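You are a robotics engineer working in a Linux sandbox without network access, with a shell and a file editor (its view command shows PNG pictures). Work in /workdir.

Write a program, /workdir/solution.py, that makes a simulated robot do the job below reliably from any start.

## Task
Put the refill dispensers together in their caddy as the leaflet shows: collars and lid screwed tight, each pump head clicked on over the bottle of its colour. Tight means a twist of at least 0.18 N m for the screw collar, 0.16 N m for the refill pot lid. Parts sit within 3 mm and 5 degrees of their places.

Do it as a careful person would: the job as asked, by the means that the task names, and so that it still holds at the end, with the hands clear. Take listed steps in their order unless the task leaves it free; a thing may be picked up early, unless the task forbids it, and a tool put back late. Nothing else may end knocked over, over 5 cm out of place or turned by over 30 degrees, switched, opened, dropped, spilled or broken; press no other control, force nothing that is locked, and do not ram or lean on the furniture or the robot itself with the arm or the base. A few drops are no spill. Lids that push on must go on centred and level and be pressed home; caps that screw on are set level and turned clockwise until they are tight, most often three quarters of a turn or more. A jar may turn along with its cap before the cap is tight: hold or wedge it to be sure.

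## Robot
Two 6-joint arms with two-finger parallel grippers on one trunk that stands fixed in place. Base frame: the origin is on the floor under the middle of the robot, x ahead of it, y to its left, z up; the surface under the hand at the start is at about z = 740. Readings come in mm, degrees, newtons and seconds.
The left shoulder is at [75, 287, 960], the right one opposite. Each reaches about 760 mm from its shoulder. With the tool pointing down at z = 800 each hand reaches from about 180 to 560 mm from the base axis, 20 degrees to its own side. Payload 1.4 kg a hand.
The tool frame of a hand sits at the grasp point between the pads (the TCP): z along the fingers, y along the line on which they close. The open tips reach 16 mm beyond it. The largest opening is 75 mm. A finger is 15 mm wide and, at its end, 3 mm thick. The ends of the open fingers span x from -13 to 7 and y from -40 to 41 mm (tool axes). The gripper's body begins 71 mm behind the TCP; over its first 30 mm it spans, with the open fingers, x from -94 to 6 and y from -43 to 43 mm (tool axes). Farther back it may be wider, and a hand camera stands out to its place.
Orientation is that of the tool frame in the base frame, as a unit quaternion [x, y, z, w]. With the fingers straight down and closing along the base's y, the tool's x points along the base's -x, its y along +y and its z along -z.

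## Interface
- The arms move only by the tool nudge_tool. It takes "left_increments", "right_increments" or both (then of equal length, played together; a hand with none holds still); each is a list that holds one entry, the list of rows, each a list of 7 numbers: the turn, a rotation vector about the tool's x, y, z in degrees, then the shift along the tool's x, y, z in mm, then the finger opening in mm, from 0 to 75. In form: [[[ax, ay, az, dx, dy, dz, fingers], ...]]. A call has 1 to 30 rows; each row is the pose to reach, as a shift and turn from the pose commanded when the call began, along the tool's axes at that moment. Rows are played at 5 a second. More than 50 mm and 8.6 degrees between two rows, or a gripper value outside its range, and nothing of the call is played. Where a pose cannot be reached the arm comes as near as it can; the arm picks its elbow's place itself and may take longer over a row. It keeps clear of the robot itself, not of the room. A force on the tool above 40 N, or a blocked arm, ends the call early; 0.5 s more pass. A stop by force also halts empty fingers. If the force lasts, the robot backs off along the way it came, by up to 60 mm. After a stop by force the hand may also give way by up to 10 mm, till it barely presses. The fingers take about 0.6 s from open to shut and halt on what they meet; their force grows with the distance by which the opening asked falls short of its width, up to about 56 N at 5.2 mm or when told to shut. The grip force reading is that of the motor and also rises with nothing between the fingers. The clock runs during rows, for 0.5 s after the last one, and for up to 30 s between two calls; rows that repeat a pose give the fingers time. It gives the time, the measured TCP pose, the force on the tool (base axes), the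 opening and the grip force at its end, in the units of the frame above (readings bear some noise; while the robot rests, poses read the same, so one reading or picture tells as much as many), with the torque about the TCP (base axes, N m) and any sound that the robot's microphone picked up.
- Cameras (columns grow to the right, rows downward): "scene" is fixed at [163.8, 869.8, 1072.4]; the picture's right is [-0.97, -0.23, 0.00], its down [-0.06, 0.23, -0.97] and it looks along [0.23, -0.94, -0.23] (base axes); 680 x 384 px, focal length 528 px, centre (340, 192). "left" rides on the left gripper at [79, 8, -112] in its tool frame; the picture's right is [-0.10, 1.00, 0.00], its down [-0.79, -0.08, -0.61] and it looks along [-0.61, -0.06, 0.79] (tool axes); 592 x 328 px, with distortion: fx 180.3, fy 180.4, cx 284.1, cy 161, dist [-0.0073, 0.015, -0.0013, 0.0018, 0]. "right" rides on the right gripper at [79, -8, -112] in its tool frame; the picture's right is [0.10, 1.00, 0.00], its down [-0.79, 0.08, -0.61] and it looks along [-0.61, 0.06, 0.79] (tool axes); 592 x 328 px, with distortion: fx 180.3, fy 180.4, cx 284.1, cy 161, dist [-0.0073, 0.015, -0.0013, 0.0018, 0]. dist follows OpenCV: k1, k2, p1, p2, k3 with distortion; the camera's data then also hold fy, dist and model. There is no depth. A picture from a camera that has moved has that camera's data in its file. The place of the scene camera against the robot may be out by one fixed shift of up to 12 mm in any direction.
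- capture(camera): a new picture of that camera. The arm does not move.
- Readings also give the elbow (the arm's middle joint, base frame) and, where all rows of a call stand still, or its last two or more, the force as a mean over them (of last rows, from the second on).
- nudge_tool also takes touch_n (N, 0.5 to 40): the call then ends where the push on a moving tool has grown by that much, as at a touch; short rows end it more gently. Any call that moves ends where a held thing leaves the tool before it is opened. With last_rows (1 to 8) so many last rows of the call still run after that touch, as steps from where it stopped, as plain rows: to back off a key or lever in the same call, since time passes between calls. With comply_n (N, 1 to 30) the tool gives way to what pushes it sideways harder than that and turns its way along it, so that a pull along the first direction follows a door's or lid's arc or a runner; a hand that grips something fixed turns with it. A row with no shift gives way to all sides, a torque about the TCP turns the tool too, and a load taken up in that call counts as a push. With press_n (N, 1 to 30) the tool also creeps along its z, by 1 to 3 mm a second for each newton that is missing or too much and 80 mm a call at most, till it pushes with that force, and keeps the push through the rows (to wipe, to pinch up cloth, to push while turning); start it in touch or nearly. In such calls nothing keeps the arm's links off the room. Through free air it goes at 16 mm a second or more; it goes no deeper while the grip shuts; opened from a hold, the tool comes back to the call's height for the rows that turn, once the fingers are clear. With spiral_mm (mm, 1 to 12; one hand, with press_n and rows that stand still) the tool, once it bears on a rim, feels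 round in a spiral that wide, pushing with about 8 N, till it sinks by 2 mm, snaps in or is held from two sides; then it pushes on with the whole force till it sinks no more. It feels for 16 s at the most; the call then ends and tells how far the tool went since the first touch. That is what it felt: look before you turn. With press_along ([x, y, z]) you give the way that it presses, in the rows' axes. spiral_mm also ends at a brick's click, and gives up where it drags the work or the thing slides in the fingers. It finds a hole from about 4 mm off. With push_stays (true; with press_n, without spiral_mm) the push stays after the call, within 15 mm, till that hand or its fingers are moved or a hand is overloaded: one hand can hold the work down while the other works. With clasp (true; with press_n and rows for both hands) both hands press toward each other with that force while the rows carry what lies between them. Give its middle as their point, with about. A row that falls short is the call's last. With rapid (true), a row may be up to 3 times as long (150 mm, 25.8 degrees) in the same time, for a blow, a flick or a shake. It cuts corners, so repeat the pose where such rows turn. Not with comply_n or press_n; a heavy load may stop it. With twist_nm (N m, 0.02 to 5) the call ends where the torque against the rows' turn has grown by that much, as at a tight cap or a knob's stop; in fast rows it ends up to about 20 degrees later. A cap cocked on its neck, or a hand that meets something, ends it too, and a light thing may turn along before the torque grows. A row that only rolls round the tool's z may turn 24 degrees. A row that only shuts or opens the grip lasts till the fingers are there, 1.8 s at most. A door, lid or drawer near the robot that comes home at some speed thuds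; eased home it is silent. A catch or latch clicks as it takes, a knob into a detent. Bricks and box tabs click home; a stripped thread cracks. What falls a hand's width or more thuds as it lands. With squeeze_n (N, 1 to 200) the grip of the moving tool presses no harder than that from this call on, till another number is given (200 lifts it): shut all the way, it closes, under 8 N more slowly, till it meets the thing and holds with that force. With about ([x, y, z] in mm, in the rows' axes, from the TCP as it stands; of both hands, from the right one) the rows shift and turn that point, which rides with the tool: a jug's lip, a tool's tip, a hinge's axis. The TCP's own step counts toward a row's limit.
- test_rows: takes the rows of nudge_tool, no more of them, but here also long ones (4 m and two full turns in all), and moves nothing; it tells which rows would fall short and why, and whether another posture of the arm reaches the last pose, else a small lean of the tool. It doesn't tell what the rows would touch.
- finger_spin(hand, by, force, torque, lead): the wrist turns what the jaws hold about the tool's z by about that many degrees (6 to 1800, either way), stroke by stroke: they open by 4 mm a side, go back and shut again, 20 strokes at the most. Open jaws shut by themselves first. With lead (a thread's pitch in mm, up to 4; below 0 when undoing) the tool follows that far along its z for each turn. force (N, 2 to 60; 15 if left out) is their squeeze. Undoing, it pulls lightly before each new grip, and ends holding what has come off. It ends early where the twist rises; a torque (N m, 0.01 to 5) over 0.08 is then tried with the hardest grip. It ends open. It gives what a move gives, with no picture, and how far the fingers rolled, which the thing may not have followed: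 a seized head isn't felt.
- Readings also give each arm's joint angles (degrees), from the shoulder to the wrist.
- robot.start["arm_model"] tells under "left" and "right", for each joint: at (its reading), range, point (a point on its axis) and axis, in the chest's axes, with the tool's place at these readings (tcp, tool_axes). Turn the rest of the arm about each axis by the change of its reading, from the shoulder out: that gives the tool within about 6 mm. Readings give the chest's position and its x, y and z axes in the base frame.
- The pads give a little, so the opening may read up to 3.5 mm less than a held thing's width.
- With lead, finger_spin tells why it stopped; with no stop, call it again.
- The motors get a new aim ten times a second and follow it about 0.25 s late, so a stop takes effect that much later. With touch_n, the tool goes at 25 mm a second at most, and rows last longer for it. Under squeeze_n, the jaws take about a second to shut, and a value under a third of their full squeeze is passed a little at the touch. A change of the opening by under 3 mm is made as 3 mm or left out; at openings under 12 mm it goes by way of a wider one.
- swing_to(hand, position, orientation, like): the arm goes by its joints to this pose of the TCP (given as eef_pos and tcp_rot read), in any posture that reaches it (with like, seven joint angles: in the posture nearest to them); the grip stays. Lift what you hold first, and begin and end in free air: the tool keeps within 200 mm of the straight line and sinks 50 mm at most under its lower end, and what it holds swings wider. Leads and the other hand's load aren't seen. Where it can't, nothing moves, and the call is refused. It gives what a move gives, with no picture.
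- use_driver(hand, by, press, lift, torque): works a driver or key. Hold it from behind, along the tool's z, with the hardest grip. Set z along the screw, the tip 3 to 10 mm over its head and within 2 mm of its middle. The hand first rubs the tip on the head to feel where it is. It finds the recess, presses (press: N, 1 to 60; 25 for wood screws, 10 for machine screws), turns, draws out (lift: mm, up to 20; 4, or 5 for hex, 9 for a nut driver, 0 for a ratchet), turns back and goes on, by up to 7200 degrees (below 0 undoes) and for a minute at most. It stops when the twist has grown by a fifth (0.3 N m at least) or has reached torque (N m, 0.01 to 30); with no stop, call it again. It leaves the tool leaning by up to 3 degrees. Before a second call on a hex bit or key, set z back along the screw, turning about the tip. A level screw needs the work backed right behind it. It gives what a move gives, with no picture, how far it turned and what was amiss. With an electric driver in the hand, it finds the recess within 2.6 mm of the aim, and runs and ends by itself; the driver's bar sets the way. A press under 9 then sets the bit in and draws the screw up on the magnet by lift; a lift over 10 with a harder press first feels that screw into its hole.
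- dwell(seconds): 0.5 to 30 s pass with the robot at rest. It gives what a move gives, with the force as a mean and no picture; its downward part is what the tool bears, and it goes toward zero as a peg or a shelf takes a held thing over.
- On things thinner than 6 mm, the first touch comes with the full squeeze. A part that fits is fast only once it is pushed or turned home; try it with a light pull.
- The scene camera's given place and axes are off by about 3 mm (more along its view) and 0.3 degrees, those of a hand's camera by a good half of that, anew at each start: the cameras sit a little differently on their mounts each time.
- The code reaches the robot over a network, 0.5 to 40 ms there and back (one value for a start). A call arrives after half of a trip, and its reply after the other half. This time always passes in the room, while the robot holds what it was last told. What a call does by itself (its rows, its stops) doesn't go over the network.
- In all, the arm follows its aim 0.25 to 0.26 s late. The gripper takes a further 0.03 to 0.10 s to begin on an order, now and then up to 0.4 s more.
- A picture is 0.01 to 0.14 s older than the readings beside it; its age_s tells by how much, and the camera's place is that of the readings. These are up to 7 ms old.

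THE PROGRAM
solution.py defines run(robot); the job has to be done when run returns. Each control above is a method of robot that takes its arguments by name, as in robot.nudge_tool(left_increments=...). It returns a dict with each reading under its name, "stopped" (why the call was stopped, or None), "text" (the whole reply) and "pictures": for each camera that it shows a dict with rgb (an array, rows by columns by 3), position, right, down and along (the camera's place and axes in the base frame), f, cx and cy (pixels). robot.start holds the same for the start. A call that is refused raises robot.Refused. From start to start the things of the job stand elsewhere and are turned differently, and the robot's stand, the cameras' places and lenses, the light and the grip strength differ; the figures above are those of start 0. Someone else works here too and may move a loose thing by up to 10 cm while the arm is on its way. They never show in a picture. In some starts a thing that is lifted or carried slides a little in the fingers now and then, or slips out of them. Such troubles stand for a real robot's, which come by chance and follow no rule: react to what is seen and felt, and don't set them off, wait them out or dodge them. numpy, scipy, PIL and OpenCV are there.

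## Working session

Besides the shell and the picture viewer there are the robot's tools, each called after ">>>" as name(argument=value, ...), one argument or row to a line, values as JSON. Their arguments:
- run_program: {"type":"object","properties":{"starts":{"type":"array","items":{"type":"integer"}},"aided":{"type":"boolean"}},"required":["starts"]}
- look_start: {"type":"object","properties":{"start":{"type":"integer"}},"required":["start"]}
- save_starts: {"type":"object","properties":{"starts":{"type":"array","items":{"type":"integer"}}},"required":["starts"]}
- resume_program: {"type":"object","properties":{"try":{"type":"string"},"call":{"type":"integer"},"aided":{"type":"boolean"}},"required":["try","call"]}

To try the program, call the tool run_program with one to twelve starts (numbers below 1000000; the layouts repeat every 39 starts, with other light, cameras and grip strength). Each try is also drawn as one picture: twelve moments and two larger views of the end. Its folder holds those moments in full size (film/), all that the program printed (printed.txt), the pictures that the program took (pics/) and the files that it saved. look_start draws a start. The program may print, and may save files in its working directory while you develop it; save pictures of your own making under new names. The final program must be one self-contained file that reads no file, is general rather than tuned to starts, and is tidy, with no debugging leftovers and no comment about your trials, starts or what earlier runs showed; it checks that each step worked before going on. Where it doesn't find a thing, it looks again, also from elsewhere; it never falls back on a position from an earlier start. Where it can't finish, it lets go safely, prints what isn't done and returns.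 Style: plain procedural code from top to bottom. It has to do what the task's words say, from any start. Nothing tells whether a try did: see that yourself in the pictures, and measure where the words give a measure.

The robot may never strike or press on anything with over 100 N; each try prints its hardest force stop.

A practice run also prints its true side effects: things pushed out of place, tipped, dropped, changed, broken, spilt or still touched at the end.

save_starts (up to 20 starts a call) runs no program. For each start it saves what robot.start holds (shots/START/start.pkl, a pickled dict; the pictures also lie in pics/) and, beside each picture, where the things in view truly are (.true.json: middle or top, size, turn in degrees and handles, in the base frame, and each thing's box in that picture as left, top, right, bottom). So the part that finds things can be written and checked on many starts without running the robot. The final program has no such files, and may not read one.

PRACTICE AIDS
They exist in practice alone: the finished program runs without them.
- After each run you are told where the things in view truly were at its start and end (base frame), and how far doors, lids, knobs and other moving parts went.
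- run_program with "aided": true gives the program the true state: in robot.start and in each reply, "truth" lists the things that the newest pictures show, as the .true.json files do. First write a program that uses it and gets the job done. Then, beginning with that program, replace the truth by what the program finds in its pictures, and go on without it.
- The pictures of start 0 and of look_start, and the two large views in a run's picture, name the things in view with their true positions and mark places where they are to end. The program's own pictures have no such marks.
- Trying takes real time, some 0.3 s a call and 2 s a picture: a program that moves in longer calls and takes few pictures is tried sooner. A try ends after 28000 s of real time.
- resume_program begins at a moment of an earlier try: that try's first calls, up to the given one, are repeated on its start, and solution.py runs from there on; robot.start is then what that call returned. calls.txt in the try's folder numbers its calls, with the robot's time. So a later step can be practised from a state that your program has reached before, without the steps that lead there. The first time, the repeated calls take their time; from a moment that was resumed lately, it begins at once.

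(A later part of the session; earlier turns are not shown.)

View /workdir/tmp/a.png

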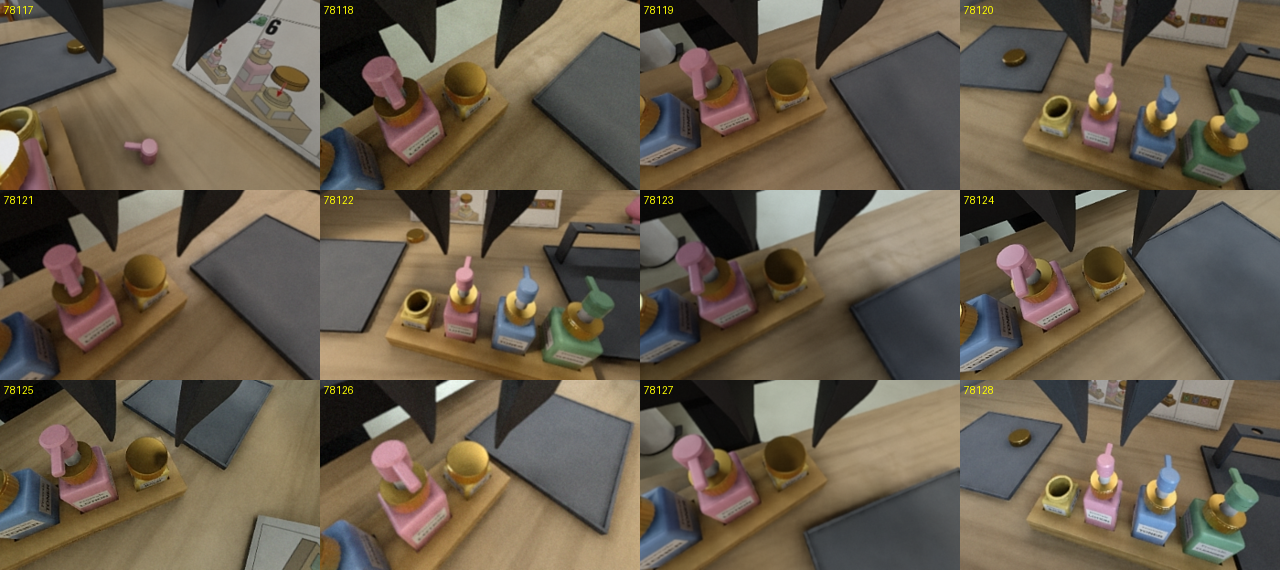

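>>> run_program(
  starts=[78129,78130,78131,78132,78133,78134,78135,78136,78137,78138,78139,78140],
)

```text
start 78129: the program ran to its end; ended at 1521 s after 809 calls; force stops 0; side effects: none; picture: runs/061_start78129/film.png
truly, at the start (base frame, mm): bottle caddy middle [414.0, 81.0, 755.0], turned 76.0 degrees; cleanser dispenser middle [522.0, 359.0, 787.0], turned 134.0 degrees; pump insert middle [430.0, -135.0, 812.0], turned -90.0 degrees; toner dispenser middle [410.0, 415.0, 795.0], turned -90.0 degrees; pump insert middle [430.0, -205.0, 812.0], turned -90.0 degrees; lotion dispenser middle [422.0, 323.0, 795.0], turned 127.0 degrees; pump insert middle [430.0, -275.0, 812.0], turned -90.0 degrees; refill pot middle [307.0, 337.0, 776.0], turned 176.0 degrees; screw collar middle [360.0, -135.0, 756.0], turned -90.0 degrees; pump head middle [516.0, -291.0, 749.0], turned -68.0 degrees; screw collar middle [359.0, -299.0, 756.0], turned 30.0 degrees; pump head middle [336.0, -239.0, 757.0], turned -172.0 degrees; screw collar middle [300.0, -171.0, 756.0], turned 37.0 degrees; pump head middle [306.0, -122.0, 757.0], turned -81.0 degrees; refill pot lid middle [343.0, 277.0, 756.0], turned 79.0 degrees; pump board middle [365.0, -205.0, 789.0], turned -90.0 degrees
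truly, at the end (base frame, mm): bottle caddy middle [307.0, 70.0, 755.0], turned 88.0 degrees; cleanser dispenser middle [303.0, -23.0, 795.0], turned 88.0 degrees; pump insert middle [303.0, -24.0, 816.0], turned -108.0 degrees; toner dispenser middle [305.0, 39.0, 795.0], turned 177.0 degrees; lotion dispenser middle [308.0, 101.0, 795.0], turned 87.0 degrees; refill pot middle [311.0, 163.0, 776.0], turned 176.0 degrees; screw collar middle [305.0, 39.0, 838.0], turned -94.0 degrees; pump head middle [311.0, -24.0, 871.0], turned 89.0 degrees; screw collar middle [308.0, 101.0, 838.0], turned -74.0 degrees; pump head middle [314.0, 38.0, 871.0], turned 90.0 degrees; screw collar middle [303.0, -23.0, 838.0], turned -11.0 degrees; pump head middle [317.0, 100.0, 871.0], turned 87.0 degrees; refill pot lid middle [311.0, 163.0, 801.0], turned -5.0 degrees; bottle board middle [365.0, 350.0, 745.0], turned -90.0 degrees; pump board middle [365.0, -205.0, 789.0], turned -90.0 degrees; pyjama shorts middle [556.0, -467.0, 774.0], its own corners (two of the hem, then the upper outer ends) [[566.0, -421.0, 741.0], [437.0, -430.0, 741.0], [438.0, -534.0, 745.0], [586.0, -560.0, 742.0]], the middle of its top edge [480.0, -487.0, 741.0], 18% lying open
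the caddy to a handy place: it is not where it was
a collar on the green bottle: it is not where it was
All done.

start 78130: the program ran to its end; ended at 1519 s after 780 calls; force stops 0; side effects: none; picture: runs/061_start78130/film.png
truly, at the start (base frame, mm): bottle caddy middle [421.0, -12.0, 755.0], turned 52.0 degrees; cleanser dispenser middle [560.0, 245.0, 787.0], turned -139.0 degrees; pump insert middle [480.0, -235.0, 812.0], turned -90.0 degrees; toner dispenser middle [460.0, 315.0, 795.0], turned -90.0 degrees; pump insert middle [480.0, -305.0, 812.0], turned -90.0 degrees; lotion dispenser middle [372.0, 184.0, 795.0], turned -144.0 degrees; pump insert middle [480.0, -375.0, 812.0], turned -90.0 degrees; refill pot middle [345.0, 290.0, 777.0], turned -114.0 degrees; screw collar middle [377.0, -225.0, 756.0], turned -1.0 degrees; pump head middle [343.0, -353.0, 757.0], turned 43.0 degrees; screw collar middle [577.0, -347.0, 748.0], turned -79.0 degrees; pump head middle [564.0, -278.0, 749.0], turned 120.0 degrees; screw collar middle [412.0, -285.0, 756.0], turned 7.0 degrees; pump head middle [329.0, -238.0, 757.0], turned 176.0 degrees; refill pot lid middle [445.0, 169.0, 756.0], turned -46.0 degrees; bottle board middle [415.0, 250.0, 745.0], turned -90.0 degrees
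truly, at the end (base frame, mm): bottle caddy middle [322.0, -21.0, 755.0], turned 80.0 degrees; cleanser dispenser middle [306.0, -112.0, 795.0], turned 168.0 degrees; pump insert middle [328.0, 9.0, 816.0], turned -99.0 degrees; toner dispenser middle [317.0, -51.0, 795.0], turned 169.0 degrees; pump insert middle [316.0, -52.0, 816.0], turned -92.0 degrees; lotion dispenser middle [327.0, 10.0, 795.0], turned -100.0 degrees; pump insert middle [305.0, -113.0, 816.0], turned -70.0 degrees; refill pot middle [338.0, 71.0, 776.0], turned 168.0 degrees; screw collar middle [306.0, -112.0, 838.0], turned -97.0 degrees; pump head middle [314.0, -114.0, 871.0], turned 81.0 degrees; screw collar middle [327.0, 10.0, 838.0], turned -151.0 degrees; pump head middle [325.0, -53.0, 871.0], turned 79.0 degrees; screw collar middle [317.0, -51.0, 838.0], turned -147.0 degrees; pump head middle [336.0, 8.0, 871.0], turned 80.0 degrees; refill pot lid middle [338.0, 71.0, 801.0], turned -144.0 degrees; pump board middle [415.0, -305.0, 789.0], turned -90.0 degrees
the blue head on its bottle: it is not where it was
All done.

start 78131: the program ran to its end; ended at 1673 s after 854 calls; force stops 0; side effects: none; picture: runs/061_start78131/film.png
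truly, at the start (base frame, mm): bottle caddy middle [420.0, 107.0, 755.0], turned 138.0 degrees; cleanser dispenser middle [549.0, 410.0, 787.0], turned -66.0 degrees; pump insert middle [480.0, -85.0, 812.0], turned -90.0 degrees; toner dispenser middle [460.0, 465.0, 795.0], turned -90.0 degrees; pump insert middle [480.0, -155.0, 812.0], turned -90.0 degrees; lotion dispenser middle [557.0, 304.0, 787.0], turned 89.0 degrees; pump insert middle [480.0, -225.0, 812.0], turned -90.0 degrees; refill pot middle [369.0, 407.0, 776.0], turned 128.0 degrees; screw collar middle [346.0, -93.0, 756.0], turned 129.0 degrees; pump head middle [436.0, -125.0, 757.0], turned -78.0 degrees; screw collar middle [570.0, -124.0, 748.0], turned -89.0 degrees; pump head middle [347.0, -225.0, 757.0], turned -90.0 degrees; screw collar middle [410.0, -176.0, 756.0], turned 6.0 degrees; pump head middle [376.0, -275.0, 749.0], turned -175.0 degrees; refill pot lid middle [367.0, 325.0, 756.0], turned 79.0 degrees; bottle board middle [415.0, 400.0, 745.0], turned -90.0 degrees
truly, at the end (base frame, mm): bottle caddy middle [306.0, 111.0, 755.0], turned 90.0 degrees; cleanser dispenser middle [305.0, 18.0, 795.0], turned -180.0 degrees; pump insert middle [305.0, 143.0, 816.0], turned -83.0 degrees; toner dispenser middle [306.0, 80.0, 795.0], turned 179.0 degrees; pump insert middle [306.0, 80.0, 816.0], turned -73.0 degrees; lotion dispenser middle [305.0, 142.0, 795.0], turned -1.0 degrees; pump insert middle [305.0, 18.0, 816.0], turned -82.0 degrees; refill pot middle [305.0, 204.0, 776.0], turned 179.0 degrees; screw collar middle [305.0, 18.0, 838.0], turned 83.0 degrees; pump head middle [314.0, 18.0, 871.0], turned 91.0 degrees; screw collar middle [305.0, 142.0, 838.0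], turned -171.0 degrees; pump head middle [315.0, 80.0, 871.0], turned 90.0 degrees; screw collar middle [306.0, 80.0, 838.0], turned -147.0 degrees; pump head middle [313.0, 143.0, 871.0], turned 90.0 degrees; refill pot lid middle [305.0, 204.0, 801.0], turned -115.0 degrees; bottle board middle [415.0, 400.0, 745.0], turned -90.0 degrees
the gold pot into its pocket: it is not where it was
All done.

start 78132: the program ran to its end; ended at 1675 s after 824 calls; force stops 0; side effects: none; picture: runs/061_start78132/film.png
truly, at the start (base frame, mm): bottle caddy middle [401.0, 36.0, 755.0], turned -16.0 degrees; cleanser dispenser middle [355.0, 243.0, 795.0], turned -102.0 degrees; pump insert middle [480.0, -185.0, 812.0], turned -90.0 degrees; toner dispenser middle [460.0, 365.0, 795.0], turned -90.0 degrees; pump insert middle [480.0, -255.0, 812.0], turned -90.0 degrees; lotion dispenser middle [572.0, 338.0, 787.0], turned -150.0 degrees; pump insert middle [480.0, -325.0, 812.0], turned -90.0 degrees; refill pot middle [341.0, 325.0, 776.0], turned -92.0 degrees; screw collar middle [429.0, -174.0, 756.0], turned -36.0 degrees; pump head middle [398.0, -333.0, 757.0], turned 146.0 degrees; screw collar middle [339.0, -347.0, 756.0], turned 79.0 degrees; pump head middle [560.0, -354.0, 749.0], turned 144.0 degrees; screw collar middle [428.0, -248.0, 756.0], turned 75.0 degrees; pump head middle [377.0, -187.0, 757.0], turned 24.0 degrees; refill pot lid middle [401.0, 320.0, 756.0], turned -92.0 degrees; bottle board middle [415.0, 300.0, 745.0], turned -90.0 degrees
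truly, at the end (base frame, mm): bottle caddy middle [320.0, 20.0, 755.0], turned 90.0 degrees; cleanser dispenser middle [319.0, -73.0, 795.0], turned -90.0 degrees; pump insert middle [320.0, 50.0, 816.0], turned -87.0 degrees; toner dispenser middle [321.0, -11.0, 795.0], turned 180.0 degrees; pump insert middle [320.0, -10.0, 816.0], turned -75.0 degrees; lotion dispenser middle [320.0, 51.0, 795.0], turned 89.0 degrees; pump insert middle [320.0, -73.0, 816.0], turned -77.0 degrees; refill pot middle [320.0, 113.0, 776.0], turned -92.0 degrees; screw collar middle [320.0, 51.0, 838.0], turned 145.0 degrees; pump head middle [328.0, -74.0, 871.0], turned 87.0 degrees; screw collar middle [319.0, -73.0, 838.0], turned 129.0 degrees; pump head middle [329.0, -10.0, 871.0], turned 91.0 degrees; screw collar middle [321.0, -11.0, 838.0], turned -70.0 degrees; pump head middle [328.0, 50.0, 871.0], turned 90.0 degrees; refill pot lid middle [320.0, 113.0, 801.0], turned 116.0 degrees; bottle board middle [415.0, 300.0, 745.0], turned -90.0 degrees
All done.

start 78133: the program ran to its end; ended at 1704 s after 872 calls; force stops 0; side effects: none; picture: runs/061_start78133/film.png
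truly, at the start (base frame, mm): bottle caddy middle [432.0, 40.0, 755.0], turned 149.0 degrees; cleanser dispenser middle [441.0, 281.0, 795.0], turned 95.0 degrees; pump insert middle [480.0, -135.0, 812.0], turned -90.0 degrees; toner dispenser middle [460.0, 415.0, 795.0], turned -90.0 degrees; pump insert middle [480.0, -205.0, 812.0], turned -90.0 degrees; lotion dispenser middle [361.0, 323.0, 795.0], turned 161.0 degrees; pump insert middle [480.0, -275.0, 812.0], turned -90.0 degrees; refill pot middle [370.0, 390.0, 776.0], turned -90.0 degrees; screw collar middle [410.0, -135.0, 756.0], turned -90.0 degrees; pump head middle [554.0, -194.0, 749.0], turned -11.0 degrees; screw collar middle [435.0, -185.0, 756.0], turned 1.0 degrees; pump head middle [336.0, -260.0, 757.0], turned -112.0 degrees; screw collar middle [420.0, -259.0, 756.0], turned -121.0 degrees; pump head middle [267.0, -195.0, 747.0], turned -103.0 degrees; refill pot lid middle [563.0, 299.0, 748.0], turned -74.0 degrees; bottle board middle [415.0, 350.0, 745.0], turned -90.0 degrees
truly, at the end (base frame, mm): bottle caddy middle [300.0, 62.0, 755.0], turned 90.0 degrees; cleanser dispenser middle [299.0, -31.0, 795.0], turned 89.0 degrees; pump insert middle [300.0, 93.0, 816.0], turned -89.0 degrees; toner dispenser middle [299.0, 31.0, 795.0], turned 178.0 degrees; lotion dispenser middle [300.0, 93.0, 795.0], turned 179.0 degrees; pump insert middle [299.0, -30.0, 816.0], turned -72.0 degrees; refill pot middle [300.0, 155.0, 776.0], turned 178.0 degrees; screw collar middle [299.0, -31.0, 838.0], turned 130.0 degrees; pump head middle [308.0, -30.0, 871.0], turned 89.0 degrees; screw collar middle [300.0, 93.0, 838.0], turned 15.0 degrees; pump head middle [308.0, 30.0, 871.0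], turned 89.0 degrees; screw collar middle [299.0, 31.0, 838.0], turned -99.0 degrees; pump head middle [309.0, 93.0, 871.0], turned 89.0 degrees; refill pot lid middle [300.0, 155.0, 801.0], turned -119.0 degrees; bottle board middle [415.0, 350.0, 745.0], turned -90.0 degrees; pump board middle [415.0, -205.0, 789.0], turned -90.0 degrees
All done.

start 78134: the program ran to its end; ended at 1574 s after 806 calls; force stops 0; side effects: none; picture: runs/061_start78134/film.png
truly, at the start (base frame, mm): bottle caddy middle [445.0, -93.0, 755.0], turned -93.0 degrees; cleanser dispenser middle [510.0, 135.0, 795.0], turned -90.0 degrees; pump insert middle [530.0, -285.0, 812.0], turned -90.0 degrees; toner dispenser middle [510.0, 265.0, 795.0], turned -90.0 degrees; pump insert middle [530.0, -355.0, 812.0], turned -90.0 degrees; lotion dispenser middle [501.0, 189.0, 795.0], turned 5.0 degrees; pump insert middle [530.0, -425.0, 812.0], turned -90.0 degrees; refill pot middle [618.0, 143.0, 768.0], turned -145.0 degrees; screw collar middle [590.0, -486.0, 748.0], turned 2.0 degrees; pump head middle [450.0, -371.0, 757.0], turned 116.0 degrees; screw collar middle [610.0, -376.0, 748.0], turned -154.0 degrees; pump head middle [392.0, -410.0, 757.0], turned -152.0 degrees; screw collar middle [460.0, -425.0, 756.0], turned -90.0 degrees; pump head middle [382.0, -322.0, 757.0], turned 179.0 degrees; refill pot lid middle [410.0, 168.0, 756.0], turned 54.0 degrees; bottle board middle [465.0, 200.0, 745.0], turned -90.0 degrees
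truly, at the end (base frame, mm): bottle caddy middle [323.0, -24.0, 755.0], turned 98.0 degrees; cleanser dispenser middle [335.0, -117.0, 795.0], turned 6.0 degrees; pump insert middle [334.0, -117.0, 816.0], turned -87.0 degrees; toner dispenser middle [327.0, -55.0, 795.0], turned -173.0 degrees; pump insert middle [326.0, -55.0, 816.0], turned -70.0 degrees; lotion dispenser middle [318.0, 6.0, 795.0], turned -83.0 degrees; pump insert middle [318.0, 6.0, 816.0], turned -77.0 degrees; refill pot middle [311.0, 68.0, 776.0], turned -173.0 degrees; screw collar middle [327.0, -55.0, 838.0], turned 3.0 degrees; pump head middle [343.0, -116.0, 871.0], turned 97.0 degrees; screw collar middle [318.0, 6.0, 838.0], turned -150.0 degrees; pump head middle [335.0, -54.0, 871.0], turned 98.0 degrees; screw collar middle [335.0, -117.0, 838.0], turned 26.0 degrees; pump head middle [327.0, 7.0, 871.0], turned 98.0 degrees; refill pot lid middle [311.0, 68.0, 801.0], turned -68.0 degrees; pump board middle [465.0, -355.0, 789.0], turned -90.0 degrees
All done.

start 78135: the program ran to its end; ended at 1532 s after 783 calls; force stops 0; side effects: none; picture: runs/061_start78135/film.png
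truly, at the start (base frame, mm): bottle caddy middle [458.0, 9.0, 755.0], turned -26.0 degrees; cleanser dispenser middle [474.0, 212.0, 795.0], turned 41.0 degrees; pump insert middle [529.0, -212.0, 812.0], turned -90.0 degrees; toner dispenser middle [527.0, 295.0, 796.0], turned 35.0 degrees; pump insert middle [530.0, -282.0, 812.0], turned -90.0 degrees; lotion dispenser middle [595.0, 287.0, 787.0], turned -129.0 degrees; pump insert middle [530.0, -352.0, 812.0], turned -90.0 degrees; refill pot middle [594.0, 161.0, 768.0], turned -125.0 degrees; screw collar middle [477.0, -189.0, 756.0], turned 31.0 degrees; pump head middle [395.0, -299.0, 757.0], turned -105.0 degrees; screw collar middle [619.0, -308.0, 748.0], turned 45.0 degrees; pump head middle [377.0, -346.0, 757.0], turned -104.0 degrees; screw collar middle [447.0, -344.0, 756.0], turned 13.0 degrees; pump head middle [518.0, -423.0, 749.0], turned 150.0 degrees; refill pot lid middle [388.0, 254.0, 756.0], turned 79.0 degrees; bottle board middle [457.0, 238.0, 745.0], turned -91.0 degrees
truly, at the end (base frame, mm): bottle caddy middle [332.0, -11.0, 755.0], turned 79.0 degrees; cleanser dispenser middle [315.0, -102.0, 795.0], turned 78.0 degrees; pump insert middle [315.0, -103.0, 816.0], turned -99.0 degrees; toner dispenser middle [326.0, -41.0, 795.0], turned -12.0 degrees; pump insert middle [326.0, -40.0, 816.0], turned -92.0 degrees; lotion dispenser middle [338.0, 20.0, 795.0], turned 169.0 degrees; pump insert middle [338.0, 20.0, 816.0], turned -92.0 degrees; refill pot middle [349.0, 81.0, 776.0], turned -102.0 degrees; screw collar middle [326.0, -41.0, 838.0], turned -114.0 degrees; pump head middle [323.0, -104.0, 871.0], turned 79.0 degrees; screw collar middle [338.0,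 20.0, 838.0], turned -14.0 degrees; pump head middle [335.0, -42.0, 871.0], turned 79.0 degrees; screw collar middle [315.0, -102.0, 838.0], turned 96.0 degrees; pump head middle [347.0, 18.0, 871.0], turned 79.0 degrees; refill pot lid middle [349.0, 81.0, 801.0], turned -51.0 degrees; pump board middle [464.0, -282.0, 789.0], turned -90.0 degrees
All done.

start 78136: the program ran to its end; ended at 1654 s after 847 calls; force stops 0; side effects: none; picture: runs/061_start78136/film.png
truly, at the start (base frame, mm): bottle caddy middle [447.0, 84.0, 755.0], turned -3.0 degrees; cleanser dispenser middle [510.0, 285.0, 795.0], turned -90.0 degrees; pump insert middle [519.0, -139.0, 812.0], turned -87.0 degrees; toner dispenser middle [510.0, 415.0, 795.0], turned -90.0 degrees; pump insert middle [523.0, -209.0, 812.0], turned -87.0 degrees; lotion dispenser middle [510.0, 350.0, 795.0], turned -90.0 degrees; pump insert middle [526.0, -279.0, 812.0], turned -87.0 degrees; refill pot middle [450.0, 294.0, 776.0], turned -80.0 degrees; screw collar middle [449.0, -143.0, 756.0], turned -87.0 degrees; pump head middle [396.0, -242.0, 757.0], turned -4.0 degrees; screw collar middle [448.0, -242.0, 756.0], turned -57.0 degrees; pump head middle [422.0, -312.0, 757.0], turned 47.0 degrees; screw collar middle [604.0, -246.0, 748.0], turned -162.0 degrees; pump head middle [490.0, -79.0, 749.0], turned -100.0 degrees; refill pot lid middle [621.0, 357.0, 748.0], turned -82.0 degrees; bottle board middle [465.0, 350.0, 745.0], turned -90.0 degrees
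truly, at the end (base frame, mm): bottle caddy middle [314.0, 49.0, 755.0], turned 90.0 degrees; cleanser dispenser middle [314.0, -44.0, 795.0], turned -1.0 degrees; pump insert middle [314.0, -43.0, 816.0], turned -91.0 degrees; toner dispenser middle [314.0, 18.0, 795.0], turned 88.0 degrees; pump insert middle [314.0, 18.0, 816.0], turned -88.0 degrees; lotion dispenser middle [314.0, 80.0, 795.0], turned 178.0 degrees; pump insert middle [315.0, 81.0, 816.0], turned -65.0 degrees; refill pot middle [315.0, 142.0, 776.0], turned -92.0 degrees; screw collar middle [314.0, 18.0, 838.0], turned 126.0 degrees; pump head middle [323.0, -43.0, 871.0], turned 90.0 degrees; screw collar middle [314.0, -44.0, 838.0], turned -165.0 degrees; pump head middle [323.0, 18.0, 871.0], turned 90.0 degrees; screw collar middle [314.0, 80.0, 838.0], turned -164.0 degrees; pump head middle [323.0, 81.0, 871.0], turned 91.0 degrees; refill pot lid middle [315.0, 142.0, 801.0], turned 16.0 degrees; bottle board middle [465.0, 350.0, 745.0], turned -90.0 degrees
All done.

start 78137: the program ran to its end; ended at 1464 s after 742 calls; force stops 0; side effects: none; picture: runs/061_start78137/film.png
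truly, at the start (base frame, mm): bottle caddy middle [359.0, 68.0, 755.0], turned -24.0 degrees; cleanser dispenser middle [409.0, 249.0, 795.0], turned -89.0 degrees; pump insert middle [430.0, -185.0, 812.0], turned -90.0 degrees; toner dispenser middle [357.0, 377.0, 795.0], turned -131.0 degrees; pump insert middle [430.0, -255.0, 812.0], turned -90.0 degrees; lotion dispenser middle [520.0, 339.0, 787.0], turned 140.0 degrees; pump insert middle [430.0, -325.0, 812.0], turned -90.0 degrees; refill pot middle [491.0, 214.0, 768.0], turned 163.0 degrees; screw collar middle [360.0, -185.0, 756.0], turned -90.0 degrees; pump head middle [296.0, -255.0, 757.0], turned -90.0 degrees; screw collar middle [378.0, -243.0, 756.0], turned 59.0 degrees; pump head middle [334.0, -326.0, 757.0], turned -152.0 degrees; screw collar middle [524.0, -250.0, 748.0], turned -7.0 degrees; pump head middle [296.0, -185.0, 757.0], turned -90.0 degrees; refill pot lid middle [341.0, 303.0, 756.0], turned 176.0 degrees; pump board middle [365.0, -255.0, 789.0], turned -90.0 degrees
truly, at the end (base frame, mm): bottle caddy middle [318.0, 27.0, 755.0], turned 91.0 degrees; cleanser dispenser middle [320.0, -66.0, 795.0], turned -89.0 degrees; pump insert middle [316.0, 59.0, 816.0], turned -88.0 degrees; toner dispenser middle [318.0, -4.0, 795.0], turned 90.0 degrees; pump insert middle [318.0, -3.0, 816.0], turned -62.0 degrees; lotion dispenser middle [317.0, 58.0, 795.0], turned 91.0 degrees; pump insert middle [320.0, -66.0, 816.0], turned -88.0 degrees; refill pot middle [316.0, 120.0, 776.0], turned -90.0 degrees; screw collar middle [320.0, -66.0, 838.0], turned 140.0 degrees; pump head middle [329.0, -66.0, 871.0], turned 90.0 degrees; screw collar middle [318.0, -4.0,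 838.0], turned -112.0 degrees; pump head middle [327.0, -3.0, 871.0], turned 91.0 degrees; screw collar middle [317.0, 58.0, 838.0], turned -6.0 degrees; pump head middle [325.0, 59.0, 871.0], turned 91.0 degrees; refill pot lid middle [316.0, 120.0, 801.0], turned 46.0 degrees; pump board middle [365.0, -256.0, 789.0], turned -90.0 degrees
All done.

start 78138: the program ran to its end; ended at 1578 s after 830 calls; force stops 0; side effects: none; picture: runs/061_start78138/film.png
truly, at the start (base frame, mm): bottle caddy middle [350.0, 92.0, 755.0], turned 165.0 degrees; cleanser dispenser middle [339.0, 269.0, 795.0], turned -93.0 degrees; pump insert middle [414.0, -139.0, 812.0], turned -86.0 degrees; toner dispenser middle [385.0, 427.0, 795.0], turned 70.0 degrees; pump insert middle [419.0, -209.0, 812.0], turned -86.0 degrees; lotion dispenser middle [493.0, 309.0, 787.0], turned -110.0 degrees; pump insert middle [425.0, -278.0, 812.0], turned -86.0 degrees; refill pot middle [320.0, 390.0, 776.0], turned -90.0 degrees; screw collar middle [344.0, -144.0, 756.0], turned -86.0 degrees; pump head middle [308.0, -315.0, 757.0], turned 15.0 degrees; screw collar middle [352.0, -195.0, 756.0], turned -2.0 degrees; pump head middle [374.0, -273.0, 757.0], turned -40.0 degrees; screw collar middle [506.0, -302.0, 748.0], turned -150.0 degrees; pump head middle [281.0, -84.0, 749.0], turned 33.0 degrees; refill pot lid middle [323.0, 333.0, 756.0], turned -173.0 degrees; pump board middle [355.0, -214.0, 789.0], turned -86.0 degrees
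truly, at the end (base frame, mm): bottle caddy middle [336.0, 60.0, 755.0], turned 100.0 degrees; cleanser dispenser middle [352.0, -31.0, 795.0], turned -81.0 degrees; pump insert middle [352.0, -31.0, 816.0], turned -79.0 degrees; toner dispenser middle [341.0, 30.0, 795.0], turned 9.0 degrees; pump insert middle [342.0, 30.0, 816.0], turned -77.0 degrees; lotion dispenser middle [330.0, 90.0, 795.0], turned 99.0 degrees; pump insert middle [330.0, 91.0, 816.0], turned -66.0 degrees; refill pot middle [319.0, 151.0, 776.0], turned 9.0 degrees; screw collar middle [352.0, -31.0, 838.0], turned -88.0 degrees; pump head middle [361.0, -29.0, 871.0], turned 101.0 degrees; screw collar middle [341.0, 30.0, 838.0], turned -162.0 degrees; pump head middle [350.0, 32.0, 871.0], turned 100.0 degrees; screw collar middle [330.0, 90.0, 838.0], turned -167.0 degrees; pump head middle [339.0, 93.0, 871.0], turned 100.0 degrees; refill pot lid middle [319.0, 151.0, 801.0], turned 64.0 degrees; bottle board middle [365.0, 350.0, 745.0], turned -90.0 degrees
All done.

start 78139: the program ran to its end; ended at 1541 s after 770 calls; force stops 0; side effects: none; picture: runs/061_start78139/film.png
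truly, at the start (base frame, mm): bottle caddy middle [396.0, 5.0, 755.0], turned -35.0 degrees; cleanser dispenser middle [477.0, 191.0, 795.0], turned -90.0 degrees; pump insert middle [480.0, -235.0, 812.0], turned -90.0 degrees; toner dispenser middle [460.0, 315.0, 795.0], turned -90.0 degrees; pump insert middle [480.0, -305.0, 812.0], turned -90.0 degrees; lotion dispenser middle [460.0, 250.0, 795.0], turned -90.0 degrees; pump insert middle [480.0, -375.0, 812.0], turned -90.0 degrees; refill pot middle [563.0, 273.0, 768.0], turned 13.0 degrees; screw collar middle [410.0, -235.0, 756.0], turned -90.0 degrees; pump head middle [335.0, -280.0, 757.0], turned 176.0 degrees; screw collar middle [568.0, -266.0, 748.0], turned 167.0 degrees; pump head middle [346.0, -375.0, 757.0], turned -90.0 degrees; screw collar middle [421.0, -348.0, 756.0], turned 176.0 degrees; pump head middle [391.0, -179.0, 749.0], turned -91.0 degrees; refill pot lid middle [372.0, 182.0, 756.0], turned 119.0 degrees; bottle board middle [415.0, 250.0, 745.0], turned -90.0 degrees
truly, at the end (base frame, mm): bottle caddy middle [312.0, -20.0, 755.0], turned 88.0 degrees; cleanser dispenser middle [309.0, -113.0, 795.0], turned -3.0 degrees; pump insert middle [309.0, -114.0, 816.0], turned -97.0 degrees; toner dispenser middle [311.0, -52.0, 795.0], turned 88.0 degrees; pump insert middle [311.0, -51.0, 816.0], turned -78.0 degrees; lotion dispenser middle [313.0, 11.0, 795.0], turned 177.0 degrees; pump insert middle [313.0, 11.0, 816.0], turned -66.0 degrees; refill pot middle [316.0, 73.0, 776.0], turned 86.0 degrees; screw collar middle [309.0, -113.0, 838.0], turned 136.0 degrees; pump head middle [317.0, -114.0, 871.0], turned 87.0 degrees; screw collar middle [313.0, 11.0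, 838.0], turned -129.0 degrees; pump head middle [319.0, -52.0, 871.0], turned 88.0 degrees; screw collar middle [311.0, -52.0, 838.0], turned -105.0 degrees; pump head middle [322.0, 11.0, 871.0], turned 89.0 degrees; refill pot lid middle [316.0, 73.0, 801.0], turned -10.0 degrees; pump board middle [415.0, -305.0, 789.0], turned -90.0 degrees
All done.

start 78140: the program ran to its end; ended at 1514 s after 760 calls; force stops 0; side effects: none; picture: runs/061_start78140/film.png
truly, at the start (base frame, mm): bottle caddy middle [476.0, 43.0, 755.0], turned 23.0 degrees; cleanser dispenser middle [501.0, 290.0, 795.0], turned 23.0 degrees; pump insert middle [530.0, -135.0, 812.0], turned -90.0 degrees; toner dispenser middle [512.0, 430.0, 795.0], turned -90.0 degrees; pump insert middle [530.0, -205.0, 812.0], turned -90.0 degrees; lotion dispenser middle [576.0, 220.0, 787.0], turned -136.0 degrees; pump insert middle [530.0, -275.0, 812.0], turned -90.0 degrees; refill pot middle [408.0, 349.0, 776.0], turned 119.0 degrees; screw collar middle [484.0, -139.0, 756.0], turned -49.0 degrees; pump head middle [397.0, -205.0, 757.0], turned -90.0 degrees; screw collar middle [460.0, -205.0, 756.0], turned -90.0 degrees; pump head middle [628.0, -288.0, 749.0], turned 82.0 degrees; screw collar middle [467.0, -300.0, 756.0], turned -127.0 degrees; pump head middle [397.0, -135.0, 757.0], turned -90.0 degrees; refill pot lid middle [589.0, 389.0, 748.0], turned 49.0 degrees; bottle board middle [467.0, 365.0, 745.0], turned -90.0 degrees
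truly, at the end (base frame, mm): bottle caddy middle [309.0, -16.0, 755.0], turned 79.0 degrees; cleanser dispenser middle [291.0, -108.0, 795.0], turned -11.0 degrees; pump insert middle [290.0, -107.0, 816.0], turned -100.0 degrees; toner dispenser middle [303.0, -47.0, 795.0], turned 167.0 degrees; pump insert middle [303.0, -47.0, 816.0], turned -105.0 degrees; lotion dispenser middle [315.0, 14.0, 795.0], turned 168.0 degrees; pump insert middle [314.0, 13.0, 816.0], turned -85.0 degrees; refill pot middle [327.0, 75.0, 776.0], turned 77.0 degrees; screw collar middle [315.0, 14.0, 838.0], turned -53.0 degrees; pump head middle [299.0, -109.0, 871.0], turned 79.0 degrees; screw collar middle [291.0, -108.0, 838.0], turned 134.0 degrees; pump head middle [311.0, -48.0, 871.0], turned 79.0 degrees; screw collar middle [303.0, -47.0, 838.0], turned -88.0 degrees; pump head middle [323.0, 11.0, 871.0], turned 78.0 degrees; refill pot lid middle [327.0, 75.0, 801.0], turned -91.0 degrees; bottle board middle [465.0, 365.0, 745.0], turned -90.0 degrees
All done.
```

```bash
cd /workdir && cmp solution.py final_060.py && echo same && python3 -m py_compile solution.py && echo compiles && wc -l solution.py && grep -nE "open\(|pickle|np\.load|imread|imwrite|truth|\bnote\(" solution.py | head
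```

```text
same
compiles
2339 solution.py
```

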